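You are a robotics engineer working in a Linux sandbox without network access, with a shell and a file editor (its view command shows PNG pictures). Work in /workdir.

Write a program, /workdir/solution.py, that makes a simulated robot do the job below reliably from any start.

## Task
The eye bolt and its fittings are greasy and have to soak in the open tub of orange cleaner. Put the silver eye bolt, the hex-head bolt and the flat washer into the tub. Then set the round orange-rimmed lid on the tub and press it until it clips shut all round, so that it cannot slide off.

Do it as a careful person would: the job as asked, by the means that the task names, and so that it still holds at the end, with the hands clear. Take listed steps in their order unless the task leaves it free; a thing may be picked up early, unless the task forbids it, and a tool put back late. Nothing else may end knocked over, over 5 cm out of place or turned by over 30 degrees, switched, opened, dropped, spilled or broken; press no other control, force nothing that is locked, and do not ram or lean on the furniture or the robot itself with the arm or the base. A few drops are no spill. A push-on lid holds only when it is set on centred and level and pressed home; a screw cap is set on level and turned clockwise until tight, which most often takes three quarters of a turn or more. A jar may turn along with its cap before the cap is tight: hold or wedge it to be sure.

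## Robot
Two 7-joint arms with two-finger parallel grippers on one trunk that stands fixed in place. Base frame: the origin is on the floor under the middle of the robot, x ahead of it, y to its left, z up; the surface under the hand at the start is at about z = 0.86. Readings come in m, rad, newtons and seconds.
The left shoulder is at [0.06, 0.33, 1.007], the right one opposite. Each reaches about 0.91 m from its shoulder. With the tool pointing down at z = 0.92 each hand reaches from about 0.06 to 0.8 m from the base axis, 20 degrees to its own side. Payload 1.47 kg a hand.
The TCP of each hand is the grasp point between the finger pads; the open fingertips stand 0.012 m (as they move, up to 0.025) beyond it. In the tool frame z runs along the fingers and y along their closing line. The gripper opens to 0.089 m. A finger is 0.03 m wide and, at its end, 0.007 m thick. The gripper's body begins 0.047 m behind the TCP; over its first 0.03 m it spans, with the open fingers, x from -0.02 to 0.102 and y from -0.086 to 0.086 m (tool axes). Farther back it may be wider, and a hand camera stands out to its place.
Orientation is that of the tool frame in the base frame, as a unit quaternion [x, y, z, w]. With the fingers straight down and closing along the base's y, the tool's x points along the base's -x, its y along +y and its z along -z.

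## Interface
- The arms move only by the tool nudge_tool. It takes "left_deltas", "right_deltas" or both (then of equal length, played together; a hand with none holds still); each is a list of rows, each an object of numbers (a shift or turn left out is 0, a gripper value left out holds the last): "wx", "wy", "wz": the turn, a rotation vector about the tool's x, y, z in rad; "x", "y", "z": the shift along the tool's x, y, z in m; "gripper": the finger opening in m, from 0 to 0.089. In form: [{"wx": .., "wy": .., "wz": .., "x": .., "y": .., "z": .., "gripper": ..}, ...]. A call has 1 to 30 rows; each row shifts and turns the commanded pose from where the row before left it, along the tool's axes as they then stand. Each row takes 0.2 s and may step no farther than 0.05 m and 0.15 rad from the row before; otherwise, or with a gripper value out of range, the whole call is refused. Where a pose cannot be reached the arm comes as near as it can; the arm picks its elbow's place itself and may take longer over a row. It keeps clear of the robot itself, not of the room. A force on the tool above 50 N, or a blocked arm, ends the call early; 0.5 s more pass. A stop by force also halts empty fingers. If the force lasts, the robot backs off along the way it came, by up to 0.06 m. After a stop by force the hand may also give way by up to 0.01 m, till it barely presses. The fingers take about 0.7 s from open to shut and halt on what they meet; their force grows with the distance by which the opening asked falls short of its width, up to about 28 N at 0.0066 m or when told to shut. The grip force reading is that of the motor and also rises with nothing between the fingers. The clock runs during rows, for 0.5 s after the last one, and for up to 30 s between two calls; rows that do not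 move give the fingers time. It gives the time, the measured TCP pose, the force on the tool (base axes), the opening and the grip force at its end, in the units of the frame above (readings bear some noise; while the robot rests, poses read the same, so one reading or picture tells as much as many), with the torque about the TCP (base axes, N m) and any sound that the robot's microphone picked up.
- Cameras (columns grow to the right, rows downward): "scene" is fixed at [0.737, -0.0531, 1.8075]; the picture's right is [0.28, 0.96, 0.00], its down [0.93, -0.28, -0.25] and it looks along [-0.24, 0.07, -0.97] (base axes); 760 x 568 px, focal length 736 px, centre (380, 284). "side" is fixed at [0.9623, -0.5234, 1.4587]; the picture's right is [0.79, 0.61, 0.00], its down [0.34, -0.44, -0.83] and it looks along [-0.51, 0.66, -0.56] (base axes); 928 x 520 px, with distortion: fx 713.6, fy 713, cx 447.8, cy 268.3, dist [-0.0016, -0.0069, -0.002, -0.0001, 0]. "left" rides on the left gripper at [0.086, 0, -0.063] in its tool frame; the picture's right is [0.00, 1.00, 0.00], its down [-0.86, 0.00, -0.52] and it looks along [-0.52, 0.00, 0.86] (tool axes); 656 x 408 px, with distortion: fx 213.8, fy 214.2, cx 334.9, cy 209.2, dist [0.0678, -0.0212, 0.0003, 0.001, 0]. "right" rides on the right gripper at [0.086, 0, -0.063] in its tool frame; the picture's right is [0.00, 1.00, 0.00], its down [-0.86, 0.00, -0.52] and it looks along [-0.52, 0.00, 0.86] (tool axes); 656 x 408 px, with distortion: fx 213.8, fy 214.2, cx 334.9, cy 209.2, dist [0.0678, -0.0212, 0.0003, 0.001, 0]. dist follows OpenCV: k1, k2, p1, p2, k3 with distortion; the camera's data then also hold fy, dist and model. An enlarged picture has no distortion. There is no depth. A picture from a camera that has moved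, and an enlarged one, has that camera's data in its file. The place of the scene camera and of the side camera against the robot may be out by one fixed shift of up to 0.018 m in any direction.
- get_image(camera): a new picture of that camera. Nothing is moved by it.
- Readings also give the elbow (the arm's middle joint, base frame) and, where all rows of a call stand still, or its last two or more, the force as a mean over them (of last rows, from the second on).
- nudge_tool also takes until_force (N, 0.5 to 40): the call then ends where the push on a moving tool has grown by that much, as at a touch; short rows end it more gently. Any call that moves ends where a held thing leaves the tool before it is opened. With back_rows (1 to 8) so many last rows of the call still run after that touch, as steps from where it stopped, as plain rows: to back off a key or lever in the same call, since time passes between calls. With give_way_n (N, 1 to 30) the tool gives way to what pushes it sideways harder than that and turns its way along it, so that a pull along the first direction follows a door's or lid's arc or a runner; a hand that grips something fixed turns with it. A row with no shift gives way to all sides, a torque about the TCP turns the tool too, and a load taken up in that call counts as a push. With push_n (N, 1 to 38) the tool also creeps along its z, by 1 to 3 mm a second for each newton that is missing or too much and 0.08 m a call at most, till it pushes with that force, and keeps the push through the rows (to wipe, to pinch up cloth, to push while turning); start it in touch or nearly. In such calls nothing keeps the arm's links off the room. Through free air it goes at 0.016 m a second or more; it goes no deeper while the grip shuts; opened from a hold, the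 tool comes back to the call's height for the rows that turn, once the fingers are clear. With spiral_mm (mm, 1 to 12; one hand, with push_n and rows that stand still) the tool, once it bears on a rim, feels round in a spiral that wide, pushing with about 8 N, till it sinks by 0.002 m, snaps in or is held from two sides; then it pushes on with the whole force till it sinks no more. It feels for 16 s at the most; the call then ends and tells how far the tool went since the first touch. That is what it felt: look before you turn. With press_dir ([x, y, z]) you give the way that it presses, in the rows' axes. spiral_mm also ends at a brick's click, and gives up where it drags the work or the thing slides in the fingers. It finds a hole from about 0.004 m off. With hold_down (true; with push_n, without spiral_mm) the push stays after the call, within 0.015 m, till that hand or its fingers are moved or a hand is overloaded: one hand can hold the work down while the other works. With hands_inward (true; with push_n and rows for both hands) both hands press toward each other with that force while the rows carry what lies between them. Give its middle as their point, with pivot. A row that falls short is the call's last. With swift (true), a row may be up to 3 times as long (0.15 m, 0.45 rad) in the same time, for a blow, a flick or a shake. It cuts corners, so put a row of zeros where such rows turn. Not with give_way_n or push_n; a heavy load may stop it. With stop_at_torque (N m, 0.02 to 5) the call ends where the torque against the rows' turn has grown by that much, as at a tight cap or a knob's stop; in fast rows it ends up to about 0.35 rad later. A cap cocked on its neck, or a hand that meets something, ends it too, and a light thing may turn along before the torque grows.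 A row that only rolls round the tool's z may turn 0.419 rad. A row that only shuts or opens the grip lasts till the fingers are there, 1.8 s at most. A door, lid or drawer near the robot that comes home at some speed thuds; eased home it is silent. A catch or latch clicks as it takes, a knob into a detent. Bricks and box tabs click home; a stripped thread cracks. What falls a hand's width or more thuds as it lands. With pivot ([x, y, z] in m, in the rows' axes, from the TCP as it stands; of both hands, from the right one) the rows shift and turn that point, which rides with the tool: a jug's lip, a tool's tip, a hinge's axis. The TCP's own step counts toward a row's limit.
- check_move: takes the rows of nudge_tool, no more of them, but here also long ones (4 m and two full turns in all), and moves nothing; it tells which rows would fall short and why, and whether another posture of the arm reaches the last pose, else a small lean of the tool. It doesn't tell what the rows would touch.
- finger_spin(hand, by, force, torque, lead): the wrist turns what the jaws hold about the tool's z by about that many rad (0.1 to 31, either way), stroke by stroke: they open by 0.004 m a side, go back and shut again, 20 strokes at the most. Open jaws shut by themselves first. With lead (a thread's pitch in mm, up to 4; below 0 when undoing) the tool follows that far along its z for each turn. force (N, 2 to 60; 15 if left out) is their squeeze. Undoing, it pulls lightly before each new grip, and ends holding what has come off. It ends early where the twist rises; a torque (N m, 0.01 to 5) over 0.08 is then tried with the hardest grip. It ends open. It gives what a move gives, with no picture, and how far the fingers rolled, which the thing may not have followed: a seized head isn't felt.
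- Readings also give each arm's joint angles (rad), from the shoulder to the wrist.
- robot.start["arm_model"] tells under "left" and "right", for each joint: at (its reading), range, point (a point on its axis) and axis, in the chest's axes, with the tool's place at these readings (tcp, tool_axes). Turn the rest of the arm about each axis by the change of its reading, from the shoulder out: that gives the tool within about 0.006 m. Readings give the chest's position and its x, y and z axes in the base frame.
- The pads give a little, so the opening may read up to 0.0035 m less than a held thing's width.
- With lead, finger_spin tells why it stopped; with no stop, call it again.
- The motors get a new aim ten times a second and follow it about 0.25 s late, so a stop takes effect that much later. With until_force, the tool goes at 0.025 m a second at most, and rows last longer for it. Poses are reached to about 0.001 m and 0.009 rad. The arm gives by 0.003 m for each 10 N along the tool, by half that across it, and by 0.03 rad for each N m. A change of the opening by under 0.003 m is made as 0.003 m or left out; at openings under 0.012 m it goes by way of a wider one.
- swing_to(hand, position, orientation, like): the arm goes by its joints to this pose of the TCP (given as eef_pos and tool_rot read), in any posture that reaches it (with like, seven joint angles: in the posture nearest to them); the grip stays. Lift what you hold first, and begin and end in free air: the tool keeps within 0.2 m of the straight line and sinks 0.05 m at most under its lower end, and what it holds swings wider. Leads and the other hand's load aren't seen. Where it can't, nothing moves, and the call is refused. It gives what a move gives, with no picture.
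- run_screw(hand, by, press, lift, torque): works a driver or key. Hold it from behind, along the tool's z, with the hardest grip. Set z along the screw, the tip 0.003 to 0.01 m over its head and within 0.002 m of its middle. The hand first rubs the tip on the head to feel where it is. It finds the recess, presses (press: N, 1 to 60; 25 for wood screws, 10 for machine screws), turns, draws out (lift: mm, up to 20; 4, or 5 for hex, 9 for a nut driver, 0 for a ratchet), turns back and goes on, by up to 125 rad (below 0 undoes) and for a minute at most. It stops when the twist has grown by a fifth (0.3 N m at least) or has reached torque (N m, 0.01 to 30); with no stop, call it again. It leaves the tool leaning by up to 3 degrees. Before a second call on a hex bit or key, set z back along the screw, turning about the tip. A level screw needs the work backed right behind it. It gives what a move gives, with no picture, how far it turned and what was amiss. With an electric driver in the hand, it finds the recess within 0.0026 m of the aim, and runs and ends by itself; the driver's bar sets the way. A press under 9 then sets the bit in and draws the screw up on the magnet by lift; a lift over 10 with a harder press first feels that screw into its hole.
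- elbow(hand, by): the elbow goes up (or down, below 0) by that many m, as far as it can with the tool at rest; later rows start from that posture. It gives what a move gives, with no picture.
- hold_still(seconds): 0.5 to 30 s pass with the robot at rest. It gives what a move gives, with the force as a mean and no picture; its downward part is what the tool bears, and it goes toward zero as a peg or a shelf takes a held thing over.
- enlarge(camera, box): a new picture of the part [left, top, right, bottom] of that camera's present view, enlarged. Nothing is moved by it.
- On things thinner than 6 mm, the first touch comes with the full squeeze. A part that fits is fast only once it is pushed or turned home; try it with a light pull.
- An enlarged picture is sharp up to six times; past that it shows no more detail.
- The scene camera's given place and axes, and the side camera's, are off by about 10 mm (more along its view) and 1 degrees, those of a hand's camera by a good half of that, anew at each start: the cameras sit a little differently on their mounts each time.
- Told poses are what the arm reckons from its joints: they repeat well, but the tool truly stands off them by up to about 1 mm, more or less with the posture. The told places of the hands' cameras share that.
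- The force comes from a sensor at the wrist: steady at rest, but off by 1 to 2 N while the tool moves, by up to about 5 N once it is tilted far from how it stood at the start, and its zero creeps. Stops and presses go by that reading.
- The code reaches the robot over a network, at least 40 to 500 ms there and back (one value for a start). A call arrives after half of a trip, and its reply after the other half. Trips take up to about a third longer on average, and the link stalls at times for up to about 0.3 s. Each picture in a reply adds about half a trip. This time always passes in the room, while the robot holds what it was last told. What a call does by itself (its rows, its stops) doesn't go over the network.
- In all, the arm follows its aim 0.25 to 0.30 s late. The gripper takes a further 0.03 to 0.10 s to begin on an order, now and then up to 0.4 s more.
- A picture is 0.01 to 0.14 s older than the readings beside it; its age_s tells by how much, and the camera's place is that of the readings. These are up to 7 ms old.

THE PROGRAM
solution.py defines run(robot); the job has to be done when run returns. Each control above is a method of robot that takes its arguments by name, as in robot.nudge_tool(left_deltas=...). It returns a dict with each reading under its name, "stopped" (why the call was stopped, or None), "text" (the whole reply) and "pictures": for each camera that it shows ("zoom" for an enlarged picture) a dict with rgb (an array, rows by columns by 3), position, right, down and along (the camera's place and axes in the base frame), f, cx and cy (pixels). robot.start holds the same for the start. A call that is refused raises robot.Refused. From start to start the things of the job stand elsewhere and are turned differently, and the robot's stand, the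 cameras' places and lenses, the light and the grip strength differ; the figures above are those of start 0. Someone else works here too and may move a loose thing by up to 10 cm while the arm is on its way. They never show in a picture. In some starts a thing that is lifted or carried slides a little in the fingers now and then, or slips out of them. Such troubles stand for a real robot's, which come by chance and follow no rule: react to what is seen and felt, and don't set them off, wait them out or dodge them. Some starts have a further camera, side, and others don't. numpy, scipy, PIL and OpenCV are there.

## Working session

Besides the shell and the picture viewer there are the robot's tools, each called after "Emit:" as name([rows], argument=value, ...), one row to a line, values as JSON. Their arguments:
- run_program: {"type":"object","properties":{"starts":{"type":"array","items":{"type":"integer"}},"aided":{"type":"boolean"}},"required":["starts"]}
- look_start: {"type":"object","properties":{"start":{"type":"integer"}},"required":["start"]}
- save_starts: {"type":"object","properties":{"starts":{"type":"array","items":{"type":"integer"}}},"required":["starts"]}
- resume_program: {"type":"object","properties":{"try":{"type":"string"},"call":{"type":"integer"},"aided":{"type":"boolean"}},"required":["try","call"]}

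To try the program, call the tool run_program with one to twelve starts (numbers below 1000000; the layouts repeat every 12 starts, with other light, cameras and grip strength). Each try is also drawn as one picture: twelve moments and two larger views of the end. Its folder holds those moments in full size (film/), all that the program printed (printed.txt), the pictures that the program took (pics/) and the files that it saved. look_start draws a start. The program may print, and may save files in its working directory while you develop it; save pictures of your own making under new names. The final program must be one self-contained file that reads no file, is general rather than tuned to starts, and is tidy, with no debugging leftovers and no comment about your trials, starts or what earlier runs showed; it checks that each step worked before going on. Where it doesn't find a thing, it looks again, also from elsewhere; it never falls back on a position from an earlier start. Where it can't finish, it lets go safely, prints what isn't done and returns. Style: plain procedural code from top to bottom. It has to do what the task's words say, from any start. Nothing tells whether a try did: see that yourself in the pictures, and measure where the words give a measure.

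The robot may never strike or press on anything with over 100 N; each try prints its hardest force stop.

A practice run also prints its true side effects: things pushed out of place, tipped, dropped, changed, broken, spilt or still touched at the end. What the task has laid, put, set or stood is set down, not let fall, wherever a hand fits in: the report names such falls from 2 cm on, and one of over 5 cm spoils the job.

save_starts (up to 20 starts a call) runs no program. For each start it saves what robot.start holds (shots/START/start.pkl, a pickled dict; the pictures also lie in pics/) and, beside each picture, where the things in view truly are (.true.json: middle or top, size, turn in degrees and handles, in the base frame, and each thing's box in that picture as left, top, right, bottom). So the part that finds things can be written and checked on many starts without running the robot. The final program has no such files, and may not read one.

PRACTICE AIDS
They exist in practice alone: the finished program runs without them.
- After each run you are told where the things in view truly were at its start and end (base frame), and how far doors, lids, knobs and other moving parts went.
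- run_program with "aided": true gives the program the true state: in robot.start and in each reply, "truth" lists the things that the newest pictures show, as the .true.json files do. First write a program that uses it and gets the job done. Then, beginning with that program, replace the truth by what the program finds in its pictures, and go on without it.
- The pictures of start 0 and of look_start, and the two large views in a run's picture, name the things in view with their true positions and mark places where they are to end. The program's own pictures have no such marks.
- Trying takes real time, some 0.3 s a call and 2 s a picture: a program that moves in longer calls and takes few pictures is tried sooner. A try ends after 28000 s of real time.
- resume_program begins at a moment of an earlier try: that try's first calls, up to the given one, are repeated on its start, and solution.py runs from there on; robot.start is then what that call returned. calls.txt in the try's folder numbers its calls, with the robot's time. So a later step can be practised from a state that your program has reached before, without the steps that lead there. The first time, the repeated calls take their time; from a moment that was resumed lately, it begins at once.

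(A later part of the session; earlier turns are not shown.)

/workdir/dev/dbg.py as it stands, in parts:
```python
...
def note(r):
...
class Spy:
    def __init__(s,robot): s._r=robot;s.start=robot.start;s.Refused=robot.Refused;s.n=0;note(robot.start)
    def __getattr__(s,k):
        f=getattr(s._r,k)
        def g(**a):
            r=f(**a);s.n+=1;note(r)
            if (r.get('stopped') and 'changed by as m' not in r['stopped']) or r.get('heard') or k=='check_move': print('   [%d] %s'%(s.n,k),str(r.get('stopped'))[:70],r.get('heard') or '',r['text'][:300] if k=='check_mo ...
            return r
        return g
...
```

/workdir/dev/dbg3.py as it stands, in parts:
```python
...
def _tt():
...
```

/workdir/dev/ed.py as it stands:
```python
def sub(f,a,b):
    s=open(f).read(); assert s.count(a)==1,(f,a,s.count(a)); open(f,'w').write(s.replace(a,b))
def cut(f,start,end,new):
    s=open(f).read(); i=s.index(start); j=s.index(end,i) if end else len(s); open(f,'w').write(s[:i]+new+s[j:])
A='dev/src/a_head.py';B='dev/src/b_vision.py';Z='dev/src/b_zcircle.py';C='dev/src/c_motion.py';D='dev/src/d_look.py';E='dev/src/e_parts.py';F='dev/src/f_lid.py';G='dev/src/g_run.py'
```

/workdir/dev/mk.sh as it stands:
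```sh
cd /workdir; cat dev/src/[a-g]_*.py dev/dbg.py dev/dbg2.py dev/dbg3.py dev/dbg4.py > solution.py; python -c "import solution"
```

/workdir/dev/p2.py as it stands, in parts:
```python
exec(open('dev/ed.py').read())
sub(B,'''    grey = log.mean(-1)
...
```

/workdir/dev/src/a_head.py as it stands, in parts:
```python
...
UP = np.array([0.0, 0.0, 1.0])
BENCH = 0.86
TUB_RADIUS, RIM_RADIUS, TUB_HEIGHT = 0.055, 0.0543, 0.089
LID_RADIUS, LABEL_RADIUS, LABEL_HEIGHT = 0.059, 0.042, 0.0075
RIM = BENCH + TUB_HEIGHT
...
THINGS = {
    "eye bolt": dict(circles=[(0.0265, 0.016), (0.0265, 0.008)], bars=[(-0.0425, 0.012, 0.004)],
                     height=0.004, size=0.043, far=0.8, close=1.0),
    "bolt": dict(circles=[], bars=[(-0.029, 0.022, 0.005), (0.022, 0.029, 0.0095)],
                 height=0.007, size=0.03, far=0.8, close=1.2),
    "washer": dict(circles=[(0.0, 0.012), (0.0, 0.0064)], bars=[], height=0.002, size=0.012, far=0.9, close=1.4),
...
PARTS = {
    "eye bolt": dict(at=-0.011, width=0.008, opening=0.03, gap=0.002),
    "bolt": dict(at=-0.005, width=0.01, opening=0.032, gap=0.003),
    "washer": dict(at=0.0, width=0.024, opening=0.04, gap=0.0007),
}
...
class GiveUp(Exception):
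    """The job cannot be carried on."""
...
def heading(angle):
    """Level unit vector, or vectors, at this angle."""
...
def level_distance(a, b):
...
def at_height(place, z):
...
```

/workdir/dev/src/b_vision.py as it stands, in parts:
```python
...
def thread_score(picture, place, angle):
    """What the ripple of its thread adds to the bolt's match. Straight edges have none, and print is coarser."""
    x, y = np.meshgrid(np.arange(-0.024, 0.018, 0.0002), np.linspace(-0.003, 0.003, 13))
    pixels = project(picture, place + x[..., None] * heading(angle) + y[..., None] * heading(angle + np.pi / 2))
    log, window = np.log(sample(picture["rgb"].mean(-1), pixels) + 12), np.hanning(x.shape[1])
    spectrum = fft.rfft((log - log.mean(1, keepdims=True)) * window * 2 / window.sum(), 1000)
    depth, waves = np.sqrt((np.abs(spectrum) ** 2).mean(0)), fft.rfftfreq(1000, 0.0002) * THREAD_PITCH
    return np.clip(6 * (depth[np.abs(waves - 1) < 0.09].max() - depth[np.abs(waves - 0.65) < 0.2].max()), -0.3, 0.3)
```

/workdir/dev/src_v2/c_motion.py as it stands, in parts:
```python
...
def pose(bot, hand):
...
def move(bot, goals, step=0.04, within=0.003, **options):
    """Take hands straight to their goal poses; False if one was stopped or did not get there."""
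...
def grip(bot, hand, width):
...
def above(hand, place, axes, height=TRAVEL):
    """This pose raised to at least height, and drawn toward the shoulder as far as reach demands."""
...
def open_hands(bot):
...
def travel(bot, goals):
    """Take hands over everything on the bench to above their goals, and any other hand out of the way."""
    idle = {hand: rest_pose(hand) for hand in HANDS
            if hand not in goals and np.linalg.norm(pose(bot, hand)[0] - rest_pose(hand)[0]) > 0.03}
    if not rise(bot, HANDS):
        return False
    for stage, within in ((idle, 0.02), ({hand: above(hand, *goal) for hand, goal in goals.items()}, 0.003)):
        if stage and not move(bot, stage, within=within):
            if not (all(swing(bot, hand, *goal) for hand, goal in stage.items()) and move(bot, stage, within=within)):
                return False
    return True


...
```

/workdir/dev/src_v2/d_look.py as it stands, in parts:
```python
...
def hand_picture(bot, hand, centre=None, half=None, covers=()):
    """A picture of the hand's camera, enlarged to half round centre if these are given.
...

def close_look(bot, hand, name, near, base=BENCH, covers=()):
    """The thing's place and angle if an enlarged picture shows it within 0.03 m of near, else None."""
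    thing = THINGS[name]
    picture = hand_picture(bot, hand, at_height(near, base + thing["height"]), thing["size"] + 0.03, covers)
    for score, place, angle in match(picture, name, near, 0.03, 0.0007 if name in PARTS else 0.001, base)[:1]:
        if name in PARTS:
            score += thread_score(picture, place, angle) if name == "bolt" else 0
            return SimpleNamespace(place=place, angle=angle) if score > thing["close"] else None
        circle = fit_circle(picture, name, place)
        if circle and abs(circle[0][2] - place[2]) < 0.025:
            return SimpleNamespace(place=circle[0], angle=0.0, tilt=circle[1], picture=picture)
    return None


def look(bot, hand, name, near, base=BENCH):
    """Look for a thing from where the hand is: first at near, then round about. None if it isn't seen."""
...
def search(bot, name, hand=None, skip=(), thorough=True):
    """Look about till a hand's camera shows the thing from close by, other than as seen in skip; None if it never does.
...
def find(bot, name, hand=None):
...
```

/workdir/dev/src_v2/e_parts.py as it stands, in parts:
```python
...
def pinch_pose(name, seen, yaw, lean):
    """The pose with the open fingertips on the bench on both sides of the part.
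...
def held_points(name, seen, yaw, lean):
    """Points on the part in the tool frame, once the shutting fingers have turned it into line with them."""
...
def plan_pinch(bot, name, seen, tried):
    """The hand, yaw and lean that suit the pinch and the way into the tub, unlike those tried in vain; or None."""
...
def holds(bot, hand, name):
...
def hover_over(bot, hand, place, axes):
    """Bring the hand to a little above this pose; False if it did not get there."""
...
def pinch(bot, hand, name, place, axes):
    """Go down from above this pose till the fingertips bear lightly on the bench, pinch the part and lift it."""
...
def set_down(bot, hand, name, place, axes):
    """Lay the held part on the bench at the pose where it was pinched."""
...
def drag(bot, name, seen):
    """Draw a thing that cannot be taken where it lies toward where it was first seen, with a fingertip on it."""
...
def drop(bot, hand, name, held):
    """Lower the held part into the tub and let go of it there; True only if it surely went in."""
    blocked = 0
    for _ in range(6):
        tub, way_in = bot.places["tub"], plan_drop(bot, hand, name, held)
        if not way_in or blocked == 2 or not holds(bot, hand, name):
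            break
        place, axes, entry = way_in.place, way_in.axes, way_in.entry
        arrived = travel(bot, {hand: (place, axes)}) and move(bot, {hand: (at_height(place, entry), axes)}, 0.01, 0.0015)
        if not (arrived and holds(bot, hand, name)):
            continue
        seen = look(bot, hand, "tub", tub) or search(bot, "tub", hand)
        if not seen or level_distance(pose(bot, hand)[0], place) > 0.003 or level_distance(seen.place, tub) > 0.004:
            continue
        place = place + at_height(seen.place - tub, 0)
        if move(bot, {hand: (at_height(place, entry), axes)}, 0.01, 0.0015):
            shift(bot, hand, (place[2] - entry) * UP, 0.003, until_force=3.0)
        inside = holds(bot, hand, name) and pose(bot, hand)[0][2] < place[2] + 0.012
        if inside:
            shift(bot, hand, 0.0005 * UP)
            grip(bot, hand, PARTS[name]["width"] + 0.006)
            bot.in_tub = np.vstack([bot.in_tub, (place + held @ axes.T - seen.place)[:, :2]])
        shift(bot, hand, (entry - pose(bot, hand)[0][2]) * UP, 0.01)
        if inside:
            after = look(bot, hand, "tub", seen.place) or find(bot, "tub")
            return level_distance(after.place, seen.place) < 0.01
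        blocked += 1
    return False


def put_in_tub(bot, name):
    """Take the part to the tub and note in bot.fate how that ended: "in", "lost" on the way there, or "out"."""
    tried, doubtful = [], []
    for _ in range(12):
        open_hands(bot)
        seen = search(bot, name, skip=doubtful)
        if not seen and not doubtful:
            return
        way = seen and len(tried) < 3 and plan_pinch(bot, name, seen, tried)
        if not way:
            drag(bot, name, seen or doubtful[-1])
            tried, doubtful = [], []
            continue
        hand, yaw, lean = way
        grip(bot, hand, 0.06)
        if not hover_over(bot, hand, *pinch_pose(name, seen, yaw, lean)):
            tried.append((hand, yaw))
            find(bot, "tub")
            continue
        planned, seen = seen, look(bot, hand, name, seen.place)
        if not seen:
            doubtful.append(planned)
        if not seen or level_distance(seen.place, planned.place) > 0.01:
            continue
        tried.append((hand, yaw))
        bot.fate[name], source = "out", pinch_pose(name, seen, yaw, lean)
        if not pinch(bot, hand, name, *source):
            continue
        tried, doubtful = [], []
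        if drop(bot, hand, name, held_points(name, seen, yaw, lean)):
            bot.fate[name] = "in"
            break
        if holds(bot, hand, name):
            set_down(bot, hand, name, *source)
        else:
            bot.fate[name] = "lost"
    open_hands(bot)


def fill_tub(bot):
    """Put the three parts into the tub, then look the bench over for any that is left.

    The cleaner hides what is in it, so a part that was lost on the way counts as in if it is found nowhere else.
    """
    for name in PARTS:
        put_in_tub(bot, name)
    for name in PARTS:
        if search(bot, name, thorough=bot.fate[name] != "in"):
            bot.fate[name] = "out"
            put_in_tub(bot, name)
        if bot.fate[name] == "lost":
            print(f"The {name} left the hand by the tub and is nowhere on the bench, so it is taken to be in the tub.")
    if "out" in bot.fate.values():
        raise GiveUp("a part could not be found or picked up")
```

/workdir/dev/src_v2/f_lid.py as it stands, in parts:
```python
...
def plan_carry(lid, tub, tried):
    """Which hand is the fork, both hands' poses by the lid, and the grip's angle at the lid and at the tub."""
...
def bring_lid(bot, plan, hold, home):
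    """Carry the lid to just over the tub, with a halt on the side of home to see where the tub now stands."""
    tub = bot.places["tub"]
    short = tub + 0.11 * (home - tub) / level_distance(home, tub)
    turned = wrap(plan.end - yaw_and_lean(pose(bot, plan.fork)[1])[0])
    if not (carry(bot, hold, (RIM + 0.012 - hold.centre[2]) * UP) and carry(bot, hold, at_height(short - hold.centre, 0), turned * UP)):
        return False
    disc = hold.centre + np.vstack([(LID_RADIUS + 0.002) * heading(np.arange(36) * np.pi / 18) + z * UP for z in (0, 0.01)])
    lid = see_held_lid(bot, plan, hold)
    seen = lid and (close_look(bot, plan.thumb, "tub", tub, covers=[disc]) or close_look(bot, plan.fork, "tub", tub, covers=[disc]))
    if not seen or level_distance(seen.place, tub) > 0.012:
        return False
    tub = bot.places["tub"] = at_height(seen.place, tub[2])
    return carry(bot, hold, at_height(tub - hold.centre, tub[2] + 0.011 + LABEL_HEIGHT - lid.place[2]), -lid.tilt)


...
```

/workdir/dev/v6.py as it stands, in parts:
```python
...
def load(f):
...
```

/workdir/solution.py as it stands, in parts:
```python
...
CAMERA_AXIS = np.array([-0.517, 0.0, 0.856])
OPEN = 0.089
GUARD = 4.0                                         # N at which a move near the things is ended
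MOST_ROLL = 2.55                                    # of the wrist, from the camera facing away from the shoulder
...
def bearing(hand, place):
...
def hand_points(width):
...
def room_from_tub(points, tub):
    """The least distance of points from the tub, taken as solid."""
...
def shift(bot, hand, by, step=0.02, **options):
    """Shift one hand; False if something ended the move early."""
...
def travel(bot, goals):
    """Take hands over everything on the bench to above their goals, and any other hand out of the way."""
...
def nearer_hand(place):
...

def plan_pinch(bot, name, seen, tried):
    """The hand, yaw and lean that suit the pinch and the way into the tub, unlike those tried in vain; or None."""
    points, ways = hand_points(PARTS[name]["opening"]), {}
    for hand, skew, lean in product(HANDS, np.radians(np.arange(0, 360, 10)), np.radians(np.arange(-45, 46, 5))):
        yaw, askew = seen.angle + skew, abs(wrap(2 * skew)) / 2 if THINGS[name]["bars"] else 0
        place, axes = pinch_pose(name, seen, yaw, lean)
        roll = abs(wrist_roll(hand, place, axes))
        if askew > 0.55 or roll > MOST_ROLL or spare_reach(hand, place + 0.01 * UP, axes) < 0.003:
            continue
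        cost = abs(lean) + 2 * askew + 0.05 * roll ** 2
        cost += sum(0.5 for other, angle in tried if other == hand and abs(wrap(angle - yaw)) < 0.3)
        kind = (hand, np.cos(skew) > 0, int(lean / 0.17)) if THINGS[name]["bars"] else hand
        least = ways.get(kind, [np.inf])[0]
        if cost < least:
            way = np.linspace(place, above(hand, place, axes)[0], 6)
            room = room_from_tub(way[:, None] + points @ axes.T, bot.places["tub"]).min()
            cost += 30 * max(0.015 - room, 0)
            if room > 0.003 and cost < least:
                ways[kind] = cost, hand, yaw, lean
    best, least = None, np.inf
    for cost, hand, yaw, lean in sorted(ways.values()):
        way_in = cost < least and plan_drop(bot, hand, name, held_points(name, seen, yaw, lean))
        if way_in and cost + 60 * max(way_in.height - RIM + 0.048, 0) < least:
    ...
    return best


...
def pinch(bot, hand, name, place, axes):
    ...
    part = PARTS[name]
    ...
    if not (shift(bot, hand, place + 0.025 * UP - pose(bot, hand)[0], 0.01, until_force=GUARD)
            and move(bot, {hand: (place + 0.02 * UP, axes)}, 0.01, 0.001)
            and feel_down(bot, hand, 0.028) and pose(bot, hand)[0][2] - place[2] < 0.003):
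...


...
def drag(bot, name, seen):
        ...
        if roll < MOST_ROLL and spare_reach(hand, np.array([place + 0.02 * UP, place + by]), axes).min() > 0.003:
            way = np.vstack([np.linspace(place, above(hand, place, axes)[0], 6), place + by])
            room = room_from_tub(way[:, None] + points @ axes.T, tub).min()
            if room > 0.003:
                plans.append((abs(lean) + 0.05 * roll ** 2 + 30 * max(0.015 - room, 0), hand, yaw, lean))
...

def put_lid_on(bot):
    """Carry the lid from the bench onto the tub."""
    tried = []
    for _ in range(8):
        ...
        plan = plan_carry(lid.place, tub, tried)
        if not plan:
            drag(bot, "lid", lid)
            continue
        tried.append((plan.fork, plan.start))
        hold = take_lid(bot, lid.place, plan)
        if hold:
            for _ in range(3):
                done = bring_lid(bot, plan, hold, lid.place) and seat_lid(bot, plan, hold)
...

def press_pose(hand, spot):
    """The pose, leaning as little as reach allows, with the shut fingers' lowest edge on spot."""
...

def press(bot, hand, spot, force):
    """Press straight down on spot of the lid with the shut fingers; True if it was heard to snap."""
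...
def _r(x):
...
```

View /workdir/dev/s1.png

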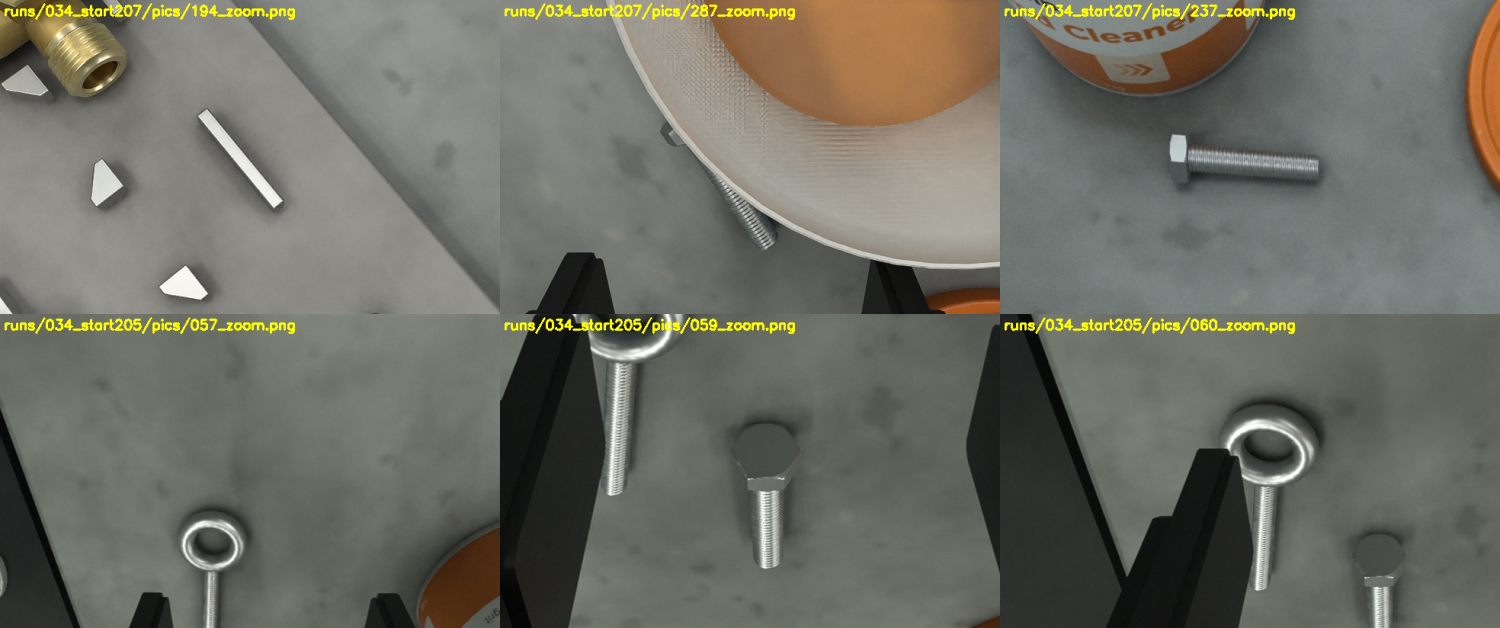

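```bash
cd /workdir; cat > dev/p3.py <<'EOF'
exec(open('dev/ed.py').read())
sub(B,'''    return np.clip(6 * (depth[np.abs(waves - 1) < 0.09].max() - depth[np.abs(waves - 0.65) < 0.2].max()), -0.3, 0.3)
''','''    ripple = depth[np.abs(waves - 1) < 0.09].max() - depth[np.abs(waves - 0.65) < 0.2].max()
    return np.clip(9 * ripple - 0.15, -0.3, 0.3)
''')
sub(A,'far=0.8, close=1.2)','far=0.8, close=1.15)')
sub(D,'''def close_look(bot, hand, name, near, base=BENCH, covers=()):
    """The thing's place and angle if an enlarged picture shows it within 0.03 m of near, else None."""
    thing = THINGS[name]
    picture = hand_picture(bot, hand, at_height(near, base + thing["height"]), thing["size"] + 0.03, covers)
''','''def cylinder(centre, *sections):
    """Points round centre on level circles, each given as (height, radius)."""
    ring = heading(np.arange(36) * np.pi / 18)
    return np.vstack([at_height(centre, z) + radius * ring for z, radius in sections])


def close_look(bot, hand, name, near, base=BENCH, covers=()):
    """The thing's place and angle if an enlarged picture shows it within 0.03 m of near, else None."""
    thing = THINGS[name]
    if name in PARTS:
        covers = [cylinder(bot.places["tub"], (BENCH, FOOT_RADIUS), (RIM, TUB_RADIUS))]
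    picture = hand_picture(bot, hand, at_height(near, base + thing["height"]), thing["size"] + 0.03, covers)
''')
sub(A,'TUB_RADIUS, RIM_RADIUS, TUB_HEIGHT = 0.055, 0.0543, 0.089','TUB_RADIUS, RIM_RADIUS, FOOT_RADIUS, TUB_HEIGHT = 0.055, 0.0543, 0.047, 0.089')
sub(F,'''    disc = hold.centre + np.vstack([(LID_RADIUS + 0.002) * heading(np.arange(36) * np.pi / 18) + z * UP for z in (0, 0.01)])
''','''    disc = cylinder(hold.centre, *((hold.centre[2] + z, LID_RADIUS + 0.002) for z in (0, 0.01)))
''')
sub(C,'''        if stage and not move(bot, stage, within=within):
            if not (all(''','''        if stage and not move(bot, stage, within=within):
            if "left the tool" in str(bot.now["stopped"]):
                return False
            if not (all(''')
sub(E,'''    """Lower the held part into the tub and let go of it there; True only if it surely went in."""
''','''    """Lower the held part into the tub and let go of it there.

    Gives "in" if it surely went in, "lost" if it left the hand over the tub in some other way, else "out".
    """
''')
sub(E,'''            return level_distance(after.place, seen.place) < 0.01
        blocked += 1
    return False
''','''            return "in" if level_distance(after.place, seen.place) < 0.01 else "lost"
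        blocked += 1
    over_tub = level_distance(pose(bot, hand)[0], bot.places["tub"]) < TUB_RADIUS + 0.045
    return "lost" if over_tub and not holds(bot, hand, name) else "out"
''')
cut(E,'def put_in_tub','def fill_tub','''def put_in_tub(bot, name):
    """Take the part to the tub, and note in bot.fate how that ended."""
    tried, doubtful = [], []
    for _ in range(16):
        open_hands(bot)
        seen = search(bot, name, skip=doubtful)
        if not seen:
            break
        way = len(tried) < 3 and plan_pinch(bot, name, seen, tried)
        if not way:
            drag(bot, name, seen)
            tried = []
            continue
        hand, yaw, lean = way
        grip(bot, hand, 0.06)
        if not hover_over(bot, hand, *pinch_pose(name, seen, yaw, lean)):
            tried.append((hand, yaw))
            find(bot, "tub")
            continue
        planned, seen = seen, look(bot, hand, name, seen.place)
        if seen and level_distance(seen.place, planned.place) > 0.01:
            continue
        if not seen and level_distance(planned.place, np.array([bot.homes[name], bot.places["tub"]])).min() > 0.13:
            doubtful.append(planned)
            continue
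        tried.append((hand, yaw))
        if seen and pinch(bot, hand, name, *pinch_pose(name, seen, yaw, lean)):
            bot.fate[name], tried, doubtful = drop(bot, hand, name, held_points(name, seen, yaw, lean)), [], []
            if bot.fate[name] == "in":
                break
            if holds(bot, hand, name):
                set_down(bot, hand, name, *pinch_pose(name, seen, yaw, lean))
    open_hands(bot)


''')
EOF
python dev/p3.py; sed -n '/def put_in_tub/,$p' dev/src/e_parts.py
```

```text
def put_in_tub(bot, name):
    """Take the part to the tub, and note in bot.fate how that ended."""
    tried, doubtful = [], []
    for _ in range(16):
        open_hands(bot)
        seen = search(bot, name, skip=doubtful)
        if not seen:
            break
        way = len(tried) < 3 and plan_pinch(bot, name, seen, tried)
        if not way:
            drag(bot, name, seen)
            tried = []
            continue
        hand, yaw, lean = way
        grip(bot, hand, 0.06)
        if not hover_over(bot, hand, *pinch_pose(name, seen, yaw, lean)):
            tried.append((hand, yaw))
            find(bot, "tub")
            continue
        planned, seen = seen, look(bot, hand, name, seen.place)
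        if seen and level_distance(seen.place, planned.place) > 0.01:
            continue
        if not seen and level_distance(planned.place, np.array([bot.homes[name], bot.places["tub"]])).min() > 0.13:
            doubtful.append(planned)
            continue
        tried.append((hand, yaw))
        if seen and pinch(bot, hand, name, *pinch_pose(name, seen, yaw, lean)):
            bot.fate[name], tried, doubtful = drop(bot, hand, name, held_points(name, seen, yaw, lean)), [], []
            if bot.fate[name] == "in":
                break
            if holds(bot, hand, name):
                set_down(bot, hand, name, *pinch_pose(name, seen, yaw, lean))
    open_hands(bot)


def fill_tub(bot):
    """Put the three parts into the tub, then look the bench over for any that is left.

    The cleaner hides what is in it, so a part that was lost on the way counts as in if it is found nowhere else.
    """
    for name in PARTS:
        put_in_tub(bot, name)
    for name in PARTS:
        if search(bot, name, thorough=bot.fate[name] != "in"):
            bot.fate[name] = "out"
            put_in_tub(bot, name)
        if bot.fate[name] == "lost":
            print(f"The {name} left the hand by the tub and is nowhere on the bench, so it is taken to be in the tub.")
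    if "out" in bot.fate.values():
        raise GiveUp("a part could not be found or picked up")
```

```bash
cd /workdir; cat > dev/p4.py <<'EOF'
exec(open('dev/ed.py').read())
cut(E,'def put_in_tub',None,'''def put_in_tub(bot, name):
    """Take the part to the tub if it is found on the bench, and note in bot.fate how that ended.

    A find must show a second time from just above. One that doesn't is passed over, unless it lies
    where the part is to be expected; then it is tried from other sides, and at last drawn into the open.
    """
    tried, doubtful = [], []
    for _ in range(16):
        open_hands(bot)
        found = search(bot, name, skip=doubtful, thorough=bot.fate[name] != "in")
        if not found:
            return
        way = len(tried) < 3 and plan_pinch(bot, name, found, tried)
        if not way:
            bot.fate[name], tried = "out", []
            drag(bot, name, found)
            continue
        hand, yaw, lean = way
        grip(bot, hand, 0.06)
        if not hover_over(bot, hand, *pinch_pose(name, found, yaw, lean)):
            tried.append((hand, yaw))
            find(bot, "tub")
            continue
        seen = look(bot, hand, name, found.place)
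        if not seen and level_distance(found.place, np.array([bot.homes[name], bot.places["tub"]])).min() > 0.13:
            doubtful.append(found)
        elif not seen:
            tried.append((hand, yaw))
        elif level_distance(seen.place, found.place) < 0.01:
            bot.fate[name], source = "out", pinch_pose(name, seen, yaw, lean)
            tried.append((hand, yaw))
            if pinch(bot, hand, name, *source):
                bot.fate[name], tried, doubtful = drop(bot, hand, name, held_points(name, seen, yaw, lean)), [], []
                if bot.fate[name] == "in":
                    return
                if holds(bot, hand, name):
                    set_down(bot, hand, name, *source)
    bot.fate[name] = "out"


def fill_tub(bot):
    """Put the three parts into the tub, then look the bench over once more for each.

    The cleaner hides what is in it, so a part that was lost over the tub counts as in if it is found nowhere else.
    """
    for name in (*PARTS, *PARTS):
        put_in_tub(bot, name)
    open_hands(bot)
    for name, fate in bot.fate.items():
        if fate == "lost":
            print(f"The {name} left the hand over the tub and is nowhere on the bench, so it is taken to be in the tub.")
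    if "out" in bot.fate.values():
        raise GiveUp("a part could not be found or picked up")

''')
EOF
python dev/p4.py; sh dev/mk.sh; OMP_NUM_THREADS=1 python dev/v12.py | grep ^bolt | cut -c1-700; sed -n 100,125p runs/034_start207/calls.txt; sed -n 1,8p runs/034_start207/calls.txt
```

```text
bolt pos 44 1.21(0.90 t0.30 34s207/287) 1.22(0.91 t0.30 34s207/289) 1.22(0.92 t0.30 34s205/059) 1.31(1.40 t0.02 34s207/237) 1.35(0.91 t0.30 34s207/125) 1.35(0.91 t0.30 34s207/127) 1.37(1.06 t0.30 34s210/096) 1.42(1.10 t0.30 34s208/093) 1.43(1.41 t0.15 34s207/360) 1.44(1.26 t0.30 34s209/091) 1.47(0.98 t0.30 34s207/178) 1.47(1.01 t0.30 34s207/144) 1.47(0.99 t0.30 34s207/308) 1.51(1.23 t0.30 34s211/115) 1.51(1.11 t0.30 34s207/342) 1.51(1.12 t0.30 34s207/219) 1.57(1.02 t0.30 34s207/336) 1.58(1.05 t0.30 34s207/213)
bolt neg 120 1.00(1.16 t-0.16 34s207/194) 1.00(1.17 t-0.17 34s207/316) 0.99(1.17 t-0.18 34s207/192) 0.99(1.15 t-0.16 34s207/387) 0.98(1.15 t-0.16 34s207/264) 0.96(1.12 t-0.16 34s207/355) 0.95(1.13 t-0.17 34s207/354)
bolt other 24 1.15(1.07 t0.07 34s211/057) 0.95(1.09 t-0.14 34s207/054) 0.95(1.07 t-0.12 34s208/053) 0.92(1.09 t-0.16 34s205/050) 0.91(1.04 t-0.12 34s206/054) 0.87(1.02 t-0.15 34s204/055) 0.83(0.99 t-0.17 34s210/063)
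100 286.4 s get_image
101 287.5 s enlarge
102 289.5 s nudge_tool
103 291.2 s nudge_tool
104 292.2 s nudge_tool
105 292.3 s enlarge
106 297.2 s nudge_tool
107 297.3 s get_image
108 304.6 s nudge_tool
109 304.7 s enlarge
110 305.5 s get_image
111 306.6 s enlarge
112 309.2 s nudge_tool
113 309.2 s enlarge
114 311.4 s nudge_tool
115 311.5 s enlarge
116 312.1 s get_image
117 313.5 s enlarge
118 316.1 s nudge_tool
119 316.2 s enlarge
120 316.9 s get_image
121 318.2 s get_image
122 323.1 s nudge_tool
123 323.1 s enlarge
124 323.8 s get_image
125 325.1 s enlarge
1 6.6 s nudge_tool
2 6.7 s get_image
3 14.1 s nudge_tool
4 14.2 s enlarge
5 19.5 s nudge_tool
6 19.6 s get_image
7 23.9 s nudge_tool
8 24.0 s enlarge
```

```bash
cd /workdir; python - <<'EOF'
exec(open('dev/ed.py').read())
sub(E,'move(bot, {hand: (place + 0.02 * UP, axes)}, 0.01, 0.001)','move(bot, {hand: (place + 0.02 * UP, axes)}, 0.01, 0.0015)')
EOF
sh dev/mk.sh; cat >> solution.py <<'EOF'
_ft=fill_tub
def fill_tub(bot):
    bot.fate['eye bolt']='in'; bot.homes['bolt']=np.array([0.622,-0.014,0.867])
    _ft(bot); print('The fates',bot.fate); raise GiveUp('test')
EOF
sed -n 76,84p runs/034_start207/calls.txt
```

```text
76 201.8 s nudge_tool
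77 207.3 s nudge_tool
78 208.2 s nudge_tool
79 212.0 s nudge_tool
80 214.1 s nudge_tool
81 216.2 s nudge_tool
82 217.8 s nudge_tool
83 219.3 s nudge_tool
84 219.4 s enlarge
```

Emit:
resume_program(try="034_start207", call=80, aided=true)

```text
start 207: the program crashed; ended at 214 s after 0 calls; force stops 0; side effects: none; picture: runs/035_start207/film.png
truly, at the start (base frame, m): eye bolt middle [0.707, 0.071, 0.864], turned -135.0 degrees; hand cleaner tub middle [0.764, -0.056, 0.905], turned -135.0 degrees; bolt middle [0.622, -0.014, 0.869], turned -135.0 degrees; washer middle [0.785, 0.135, 0.861], turned -135.0 degrees; lid middle [0.622, -0.184, 0.865], turned -135.0 degrees
truly, at the end (base frame, m): eye bolt middle [0.767, -0.054, 0.868], turned -30.0 degrees; hand cleaner tub middle [0.764, -0.056, 0.905], turned -135.0 degrees; bolt middle [0.678, -0.048, 0.869], turned -127.0 degrees; washer middle [0.785, 0.135, 0.861], turned -135.0 degrees; lid middle [0.622, -0.184, 0.865], turned -135.0 degrees; brass valve body middle [0.828, -0.208, 0.905], turned -135.0 degrees; route card middle [0.707, -0.311, 0.86], turned -132.0 degrees; socket middle [0.905, 0.085, 0.874], turned -135.0 degrees; brass valve body middle [0.89, -0.146, 0.905], turned -135.0 degrees; brass valve body middle [0.952, -0.084, 0.905], turned -135.0 degrees; small sample tray middle [0.955, -0.148, 0.874], turned -135.0 degrees; brass valve body middle [1.014, -0.021, 0.905], turned -135.0 degrees; brass valve body middle [1.016, -0.147, 0.905], turned -135.0 degrees
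truly, parts that move: bench scale tare button slides from 0 (shut) to 2 (open) mm: -0 at the start, -0 to -0 on the way, -0 at the end
Traceback (most recent call last):
  File "solution.py", line 1333, in run
    with contextlib.redirect_stdout(out): _run2(robot)
                                          ~~~~~^^^^^^^
  File "solution.py", line 1315, in run
    robot=Spy(robot);_run(robot);print('calls',robot.n)
                     ~~~~^^^^^^^
  File "solution.py", line 1223, in run
    bot.first = {hand: (robot.start["pictures"][hand], pose(bot, hand)) for hand in HANDS}
                        ~~~~~~~~~~~~~~~~~~~~~~~^^^^^^
KeyError: 'left'
```

```bash
cd /workdir; python - <<'EOF'
exec(open('dev/ed.py').read())
sub('dev/dbg.py',"s.n=0;note(robot.start)\n","""s.n=0;note(robot.start)
    def fill(s):
        for c in ('left','right','scene','side'):
            if c not in s.start.setdefault('pictures',{}):
                try: s.start['pictures'][c]=s._r.get_image(camera=c)['pictures'][c]
                except s.Refused: pass
""")
import glob
for f in glob.glob('dev/dbg*.py'):
    s=open(f).read()
    if 'robot=Spy(robot);' in s: open(f,'w').write(s.replace('robot=Spy(robot);','robot=Spy(robot);robot.fill();'))
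EOF
sh dev/mk.sh; cat >> solution.py <<'EOF'
_ft=fill_tub
def fill_tub(bot):
    bot.fate['eye bolt']='in'; bot.homes['bolt']=np.array([0.622,-0.014,0.867])
    _ft(bot); print('The fates',bot.fate); raise GiveUp('test')
EOF
```

```text
(no output)
```

Emit:
resume_program(try="034_start207", call=80, aided=true)

```text
start 207: the program ran to its end; ended at 502 s after 127 calls; force stops 0; side effects: none; picture: runs/036_start207/film.png
truly, at the start (base frame, m): eye bolt middle [0.707, 0.071, 0.864], turned -135.0 degrees; hand cleaner tub middle [0.764, -0.056, 0.905], turned -135.0 degrees; bolt middle [0.622, -0.014, 0.869], turned -135.0 degrees; washer middle [0.785, 0.135, 0.861], turned -135.0 degrees; lid middle [0.622, -0.184, 0.865], turned -135.0 degrees
truly, at the end (base frame, m): hand cleaner tub middle [0.764, -0.056, 0.905], turned -135.0 degrees; bolt middle [0.764, -0.069, 0.874], turned -145.0 degrees; bench scale tare button middle [0.487, -0.494, 0.879], slid to -0.0 (shut 0.0, open 0.002); bench scale middle [0.587, -0.516, 0.869], turned -135.0 degrees
truly, parts that move: bench scale tare button slides from 0 (shut) to 2 (open) mm: -0 at the start, -0 to -0 on the way, -0 at the end
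The fates {'eye bolt': 'in', 'bolt': 'in', 'washer': 'in'}
Stopped because test. Not done: lid onto the tub, lid clipped shut.
calls 123
```

```bash
cd /workdir; cut -c1-200 runs/036_start207/log.txt
```

```text
close_look r tub [1.01, 0.46] [0.7605, -0.0527, 0.9541] err [-3.5  3.3] 
fit_mount [0.0016, 0.0011, -0.0056, -0.0048, 0.0058, -0.0105]
fit_mount [-0.0028, 0.0038, 0.0049, -0.0069, 0.0054, -0.0061]
close_look r tub [1.34, 0.23] [0.7634, -0.0579, 0.9478] err [-0.6 -1.9] 
close_look r bolt [1.35, 0.28] [0.6778, -0.049, 0.867] err [-0.2 -1. ] 
plan_pinch ['right', 0.942, 0.698]
move ('FAILED', {'right': ([0.6713, -0.058, 0.9439], [0.6709, -0.0572, 0.9587], [-0.183, 0.424, 0.618, 1.854, 0.4, 0.374, -0.955])})
close_look r tub [1.41] [0.7636, -0.0577, 0.9479] err [-0.4 -1.7] 
close_look r bolt [1.33] [0.6772, -0.0489, 0.867] err [-0.8 -0.9] 
plan_pinch ['right', 6.877, 0.349]
close_look r bolt [1.11] [0.6787, -0.0523, 0.867] err [ 0.7 -4.3] 
feel_down ('right', True, [0.6755, -0.0567, 0.8869], 'tip z 0.8583')
pinch (True, 'right', 0.0096, 19.9, 363.6, 66)
plan_drop ([0.7499, -0.0637, 0.9234], 21.158, 15.0, 'part z', 0.901)
close_look r tub [0.81] [0.7636, -0.0575, 0.9483] err [-0.4 -1.5] 
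close_look r tub [0.95] [0.7635, -0.0578, 0.9485] err [-0.5 -1.8] 
drop ('in', [0.764, -0.069, 0.874], 383.6, 76)
close_look l washer [1.87, 0.04] [0.785, 0.1345, 0.862] err [ 0.  -0.5] 
plan_pinch ['right', 0.524, 0.785]
close_look r washer [1.84] [0.7851, 0.1332, 0.862] err [ 0.1 -1.8] 
feel_down ('right', True, [0.7813, 0.1311, 0.8858], 'tip z 0.8577')
pinch (True, 'right', 0.0232, 18.0, 442.3, 96)
plan_drop ([0.7584, -0.0471, 0.9329], -8.851, 20.0, 'part z', 0.908)
close_look r tub [0.75] [0.7635, -0.0574, 0.9483] err [-0.5 -1.4] 
close_look r tub [0.78] [0.7636, -0.0578, 0.9483] err [-0.4 -1.8] 
drop ('in', [0.751, -0.038, 0.873], 459.8, 105)
close_look r bolt MISS [0.5, 0.18] true [0.764, -0.069, 0.874]
close_look l washer MISS [0.14, 0.11] true [0.751, -0.038, 0.873]
close_look l washer MISS [0.88] true [0.751, -0.038, 0.873]
The fates {'eye bolt': 'in', 'bolt': 'in', 'washer': 'in'}
Stopped because test. Not done: lid onto the tub, lid clipped shut.
calls 123
```

```bash
cd /workdir; cat > dev/p5.py <<'EOF'
exec(open('dev/ed.py').read())
sub(E,'''def plan_pinch(bot, name, seen, tried):''','''def room_on_way_down(bot, hand, place, axes, points):
    """How near these points of the hand come to the tub as it goes down to this pose."""
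    way = np.linspace(place, above(hand, place, axes)[0], 6)
    return room_from_tub(way[:, None] + points @ axes.T, bot.places["tub"]).min()


def plan_pinch(bot, name, seen, tried):''')
sub(E,'''            way = np.linspace(place, above(hand, place, axes)[0], 6)
            room = room_from_tub(way[:, None] + points @ axes.T, bot.places["tub"]).min()
''','''            room = room_on_way_down(bot, hand, place, axes, points)
''')
sub(E,'''            way = np.vstack([np.linspace(place, above(hand, place, axes)[0], 6), place + by])
            room = room_from_tub(way[:, None] + points @ axes.T, tub).min()
''','''            room = min(room_on_way_down(bot, hand, end, axes, points) for end in (place, place + by))
''')
sub(E,'''        grip(bot, hand, 0.06)
        if not hover_over(bot, hand, *pinch_pose(name, found, yaw, lean)):
''','''        source = pinch_pose(name, found, yaw, lean)
        roomy = room_on_way_down(bot, hand, *source, hand_points(VIEW_OPENING)) > 0.005
        grip(bot, hand, VIEW_OPENING if roomy else PARTS[name]["opening"])
        if not hover_over(bot, hand, *source):
''')
sub(A,'OPEN = 0.089\n','OPEN, VIEW_OPENING = 0.089, 0.06\n')
EOF
python dev/p5.py; sh dev/mk.sh; cat >> solution.py <<'EOF'
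_ft=fill_tub
def fill_tub(bot):
    bot.fate['eye bolt']='in'; bot.homes['bolt']=np.array([0.622,-0.014,0.867])
    put_in_tub(bot,'bolt'); print('The fates',bot.fate); raise GiveUp('test')
EOF
```

```text
(no output)
```

Emit:
resume_program(try="034_start207", call=80, aided=true)

```text
start 207: the program ran to its end; ended at 359 s after 72 calls; force stops 0; side effects: none; picture: runs/037_start207/film.png
truly, at the start (base frame, m): eye bolt middle [0.707, 0.071, 0.864], turned -135.0 degrees; hand cleaner tub middle [0.764, -0.056, 0.905], turned -135.0 degrees; bolt middle [0.622, -0.014, 0.869], turned -135.0 degrees; washer middle [0.785, 0.135, 0.861], turned -135.0 degrees; lid middle [0.622, -0.184, 0.865], turned -135.0 degrees
truly, at the end (base frame, m): hand cleaner tub middle [0.764, -0.056, 0.905], turned -135.0 degrees; bolt middle [0.763, -0.062, 0.875], turned -169.0 degrees; washer middle [0.785, 0.135, 0.861], turned -135.0 degrees; bench scale tare button middle [0.487, -0.494, 0.879], slid to -0.0 (shut 0.0, open 0.002); bench scale middle [0.587, -0.516, 0.869], turned -135.0 degrees
truly, parts that move: bench scale tare button slides from 0 (shut) to 2 (open) mm: -0 at the start, -0 to -0 on the way, -0 at the end
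The fates {'eye bolt': 'in', 'bolt': 'in', 'washer': 'out'}
Stopped because test. Not done: washer into the tub, lid onto the tub, lid clipped shut.
calls 68
```

```bash
cd /workdir; cut -c1-200 runs/037_start207/log.txt; cat dev/t_drag.py; cat dev/t_lid.py | head -40
```

```text
close_look r tub [1.03, 0.46] [0.7605, -0.0524, 0.9542] err [-3.5  3.6] 
fit_mount [0.0016, 0.0012, -0.0053, -0.0048, 0.0061, -0.0101]
fit_mount [-0.0028, 0.0042, 0.0052, -0.0076, 0.0051, -0.0039]
close_look r tub [1.33, 0.27] [0.7637, -0.0581, 0.9474] err [-0.3 -2.1] 
close_look r bolt [1.31, 0.29] [0.6781, -0.0492, 0.867] err [ 0.1 -1.2] 
plan_pinch ['right', 0.942, 0.698]
close_look r bolt [1.13] [0.6775, -0.0491, 0.867] err [-0.5 -1.1] 
feel_down ('right', True, [0.6713, -0.0581, 0.887], 'tip z 0.8580')
pinch (True, 'right', 0.0096, 20.3, 333.9, 57)
plan_drop ([0.7669, -0.0598, 0.924], 21.129, 20.0, 'part z', 0.899)
close_look r tub [0.55] [0.7633, -0.0579, 0.9481] err [-0.7 -1.9] 
close_look r tub [0.76] [0.7635, -0.058, 0.9479] err [-0.5 -2. ] 
drop ('in', [0.763, -0.062, 0.875], 353.1, 66)
The fates {'eye bolt': 'in', 'bolt': 'in', 'washer': 'out'}
Stopped because test. Not done: washer into the tub, lid onto the tub, lid clipped shut.
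calls 68

def run(robot):
    robot=Spy(robot)
    bot = SimpleNamespace(robot=robot, now=robot.start, mount={}, places={}, homes={})
    for c in ('scene','left','right'): note(robot.get_image(camera=c))
    bot.places['tub']=at_height(tp('tub'),RIM)
    bot.homes={'eye bolt':np.array([0.672,0.035,0.86]),'bolt':np.array([0.587,0.02,0.86]),'washer':tp('washer'),'lid':np.array([0.586,-0.30,0.86])}
    for name in ('eye bolt','eye bolt','bolt','bolt','washer','washer','lid'):
        travel(bot,{});note(robot.get_image(camera='scene'))
        if name not in TRUE:
            travel(bot,{'right':view_pose('right',np.array([0.586,-0.22,0.86]),0.24)});note(robot.get_image(camera='right'))
        seen=SimpleNamespace(place=at_height(tp(name),BENCH+THINGS[name]['height']),angle=np.radians(TRUE[name]['yaw']+180))
        print('BEFORE',TRUE[name]['centre'],TRUE[name]['yaw'])
        drag(bot,name,seen)
        print(' aimed',bot.places.get(name),_tt())
def run(robot):
    robot=Spy(robot)
    bot=SimpleNamespace(robot=robot,now=robot.start,mount={},places={},in_tub=np.zeros((0,2)))
    bot.first={h:(robot.start['pictures'][h],pose(bot,h)) for h in HANDS}
    find(bot,'tub');find(bot,'lid')
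    for h in HANDS: calibrate(bot,h)
    tub=find(bot,'tub').place;lid=find(bot,'lid').place
    plan=plan_carry(lid,tub,[])
    hold=take_lid(bot,lid,plan)
    if hold and seat_lid(bot,hold,plan):
        h=nearer_hand(tub)
        def check():
            grip(bot,h,OPEN)
            travel(bot,{h:view_pose(h,tub,0.2,1.2)})
            lid=close_look(bot,h,'lid',tub,RIM-0.0035);seated(lid,tub);return lid
        lid=check();grip(bot,h,0)
        top=lid.place+0.002*UP
        travel(bot,{h:press_pose(h,top)})
        print('snap',press(bot,h,top,26))
        check();grip(bot,h,0)
        for a in range(4):
            spot=top+0.038*heading(a*np.pi/2)
            travel(bot,{h:press_pose(h,spot)})
            print('snap',press(bot,h,spot,22))
        check()
        travel(bot,{})
        for k in HANDS: grip(bot,k,plan.widths[k])
        P=lambda g,z:{k:around(at_height(lid.place,z),plan.end,plan.hands[k],g) for k in HANDS}
        travel(bot,P(0.01,0.96));move(bot,P(0.01,0.9445),0.01);move(bot,P(0.001,0.9445),0.003)
        hold=squeeze(bot,plan,0.9435)
        carry(bot,hold,0.008*UP,step=0.002);robot.get_image(camera='scene');print('LIFT',_tl(),_tt(),[bot.now[k+'_contact_force'] for k in HANDS])
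        carry(bot,hold,-0.008*UP,step=0.002);let_go_of_lid(bot)
    print('calls',robot.n)
```

```bash
cd /workdir; grep -h MOVED runs/*/log.txt runs/0[0-2]*/printed.txt 2>/dev/null | sort -u | cut -c1-100; cat > dev/v13.py <<'EOF'
import glob
exec(''.join(open(f).read() for f in sorted(glob.glob('dev/src/[a-g]_*.py'))))
from functools import lru_cache
lid_grips=lru_cache(None)(lid_grips)
import json
L={}
for d in sorted(glob.glob('shots/*'),key=lambda s:int(s.split('/')[1]))[:12]:
    T={}
    for f in glob.glob(d+'/pics/*.true.json'):
        j=json.load(open(f))
        for t in (j if isinstance(j,list) else j.get('things',j.get('truth'))): T[t['name']]=t.get('centre',t.get('middle'))
    L.setdefault((tuple(T['lid'][:2]),tuple(T['hand cleaner tub'][:2])),[]).append(d)
for (lid,tub),ds in L.items():
    lid=np.r_[lid,0.867];tub=np.r_[tub,RIM]
    print(ds,lid,tub)
    s=''
    for r in (0.05,0.1):
        s+=' lid %.2f '%r+''.join('x' if level_distance(lid+r*heading(a),tub)<0.108 else '+' if plan_carry(lid+r*heading(a),tub,[]) else '-' for a in np.radians(np.arange(0,360,45)))
    for r in (0.05,0.1):
        s+=' tub %.2f '%r+''.join('x' if level_distance(tub+r*heading(a),lid)<0.108 else '+' if plan_carry(lid,tub+r*heading(a),[]) else '-' for a in np.radians(np.arange(0,360,45)))
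    print(s,flush=True)
EOF
OMP_NUM_THREADS=1 timeout 560 python dev/v13.py
```

```text
   MOVED bolt [ 0.555 -0.049  0.869] [ 0.52  -0.048  0.869] -134.0 None
   MOVED bolt [ 0.587 -0.049  0.869] [ 0.555 -0.049  0.869] -135.0 206.0
   MOVED bolt [ 0.622 -0.014  0.869] [ 0.678 -0.048  0.869] -127.0 200.0
   MOVED eye bolt [ 0.672 -0.035  0.864] [0.702 0.057 0.864] -149.0 106.2
   MOVED eye bolt [0.325 0.405 0.864] [0.311 0.378 0.864] -98.0 None
   MOVED eye bolt [0.35  0.45  0.864] [0.327 0.408 0.864] -95.0 91.6
   MOVED eye bolt [0.672 0.035 0.864] [ 0.671 -0.04   0.864] -114.0 110.0
   MOVED washer [0.36  0.551 0.861] [0.345 0.609 0.861] -105.0 253.8
   MOVED washer [0.41  0.55  0.861] [0.436 0.597 0.861] -80.0 294.4
   MOVED washer [0.41  0.6   0.861] [0.366 0.629 0.861] -87.0 258.4
   MOVED washer [0.436 0.597 0.861] [0.455 0.63  0.861] -77.0 295.3Traceback (most recent call last):
  File "/workdir/dev/v13.py", line 12, in <module>
    L.setdefault((tuple(T['lid'][:2]),tuple(T['hand cleaner tub'][:2])),[]).append(d)
                        ~^^^^^^^
KeyError: 'lid'
```

```bash
cd /workdir; sed -i "s/^    L.setdefault((tuple/    if 'lid' in T and 'hand cleaner tub' in T: L.setdefault((tuple/" dev/v13.py; OMP_NUM_THREADS=1 timeout 570 python dev/v13.py
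```

```text
['shots/0', 'shots/5', 'shots/7'] [ 0.622 -0.184  0.867] [ 0.764 -0.056  0.949]
 lid 0.05 ++++++++ lid 0.10 -x++++++ tub 0.05 ---++++- tub 0.10 --+++x+-
['shots/1'] [0.47  0.21  0.867] [0.48  0.4   0.949]
 lid 0.05 ++++++++ lid 0.10 ++x+++++ tub 0.05 ++++++++ tub 0.10 +--+++x+
['shots/4'] [0.52  0.21  0.867] [0.53  0.4   0.949]
 lid 0.05 ++++++++ lid 0.10 ++x+++++ tub 0.05 ++++++++ tub 0.10 ---+++x+
['shots/8', 'shots/11'] [0.52  0.26  0.867] [0.53  0.45  0.949]
 lid 0.05 ++++++++ lid 0.10 ++x+++++ tub 0.05 ----++++ tub 0.10 ----++x+
```

```bash
cd /workdir; cat > dev/p6.py <<'EOF'
exec(open('dev/ed.py').read())
s=open(F).read()
i=s.index('def press_pose');j=s.index('def press(')
pp=s[i:j];open(F,'w').write(s[:i]+s[j:])
sub(F,'def put_lid_on(bot):',pp+'''def pull_tub(bot, by):
    """Take the tub by its wall and slide it over the bench."""
    tub = bot.places["tub"]
    hand = nearer_hand(tub)
    aside = heading(bearing(hand, tub) + (np.pi / 2 if hand == "left" else -np.pi / 2))
    place, axes = press_pose(hand, tub + (RIM_RADIUS - 0.002) * aside - 0.018 * UP)
    grip(bot, hand, 0.03)
    if travel(bot, {hand: (place, axes)}) and move(bot, {hand: (place, axes)}, 0.005, until_force=GUARD):
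        grip(bot, hand, 0.0)
        shift(bot, hand, by, 0.003, until_force=2 * GUARD)
        grip(bot, hand, 0.03)
        bot.places["tub"] = tub + by
    open_hands(bot)


def put_lid_on(bot):''')
sub(F,'''    """Carry the lid from the bench onto the tub."""
''','''    """Carry the lid from the bench onto the tub. Where both hands cannot get at one of them, that one is drawn back."""
''')
sub(F,'''        if not plan:
            drag(bot, "lid", lid)
            continue
''','''        if not plan:
            if level_distance(tub, bot.homes["tub"]) > level_distance(lid.place, bot.homes["lid"]) + 0.005:
                pull_tub(bot, at_height(bot.homes["tub"] - tub, 0))
            else:
                drag(bot, "lid", lid)
            continue
''')
EOF
python dev/p6.py; echo "spy('pull_tub',lambda a,r:(_r(a[1]),TRUE['tub']['centre'],TRUE['tub']['tilt']))" >> dev/dbg3.py; sh dev/mk.sh; cat >> solution.py <<'EOF'
def fill_tub(bot):
    bot.fate=dict.fromkeys(PARTS,'in')
    pull_tub(bot,np.array([0.04,0.06,0]))
    print('The tub',_tt())
EOF
grep -n "^drop" runs/034_start204/log.txt runs/034_start208/log.txt; sed -n 112,120p runs/034_start204/calls.txt; sed -n 128,136p runs/034_start208/calls.txt
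```

```text
runs/034_start204/log.txt:13:drop (np.True_, [0.765, -0.058, 0.868], 148.2, 63)
runs/034_start204/log.txt:22:drop (np.True_, [0.75, -0.064, 0.873], 241.0, 89)
runs/034_start204/log.txt:31:drop (np.True_, [0.795, -0.052, 0.865], 303.0, 116)
runs/034_start208/log.txt:13:drop (np.True_, [0.528, 0.398, 0.868], 139.8, 62)
runs/034_start208/log.txt:22:drop (np.True_, [0.539, 0.416, 0.874], 212.9, 89)
runs/034_start208/log.txt:40:drop (np.True_, [0.533, 0.399, 0.873], 311.6, 132)
112 298.2 s nudge_tool
113 299.1 s nudge_tool
114 300.8 s nudge_tool
115 303.0 s nudge_tool
116 303.1 s enlarge
117 304.4 s nudge_tool
118 306.4 s nudge_tool
119 308.9 s nudge_tool
120 309.1 s enlarge
128 307.0 s nudge_tool
129 307.9 s nudge_tool
130 309.5 s nudge_tool
131 311.6 s nudge_tool
132 311.9 s enlarge
133 313.2 s nudge_tool
134 315.0 s nudge_tool
135 317.3 s nudge_tool
136 317.5 s enlarge
```

Emit:
resume_program(try="034_start204", call=117, aided=true)

```text
start 204: the program ran to its end; ended at 557 s after 122 calls; force stops 0; side effects: none; picture: runs/038_start204/film.png
truly, at the start (base frame, m): eye bolt middle [0.707, 0.071, 0.864], turned -135.0 degrees; hand cleaner tub middle [0.764, -0.056, 0.905], turned -135.0 degrees; bolt middle [0.622, -0.014, 0.869], turned -135.0 degrees; washer middle [0.785, 0.135, 0.861], turned -135.0 degrees
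truly, at the end (base frame, m): hand cleaner tub middle [0.777, -0.054, 0.905], turned -163.0 degrees; bolt middle [0.767, -0.05, 0.872], turned -159.0 degrees; bench scale tare button middle [0.487, -0.494, 0.879], slid to -0.0 (shut 0.0, open 0.002); bench scale middle [0.587, -0.516, 0.869], turned -135.0 degrees
truly, parts that move: bench scale tare button slides from 0 (shut) to 2 (open) mm: -0 at the start, -0 to -0 on the way, -0 at the end
   MOVED tub [ 0.778 -0.053  0.905] [ 0.794 -0.028  0.905] -151.0 392.0
The tub [0.794, -0.028, 0.905]
   MOVED tub [ 0.804 -0.025  0.905] [ 0.773 -0.053  0.905] -163.0 435.0
seat_lid (np.True_, ([0.776, -0.054, 0.949], 0), [0.776, -0.054, 0.905], 508.6, 98)
The three parts are in the tub and the lid is clipped shut.
calls 118
```

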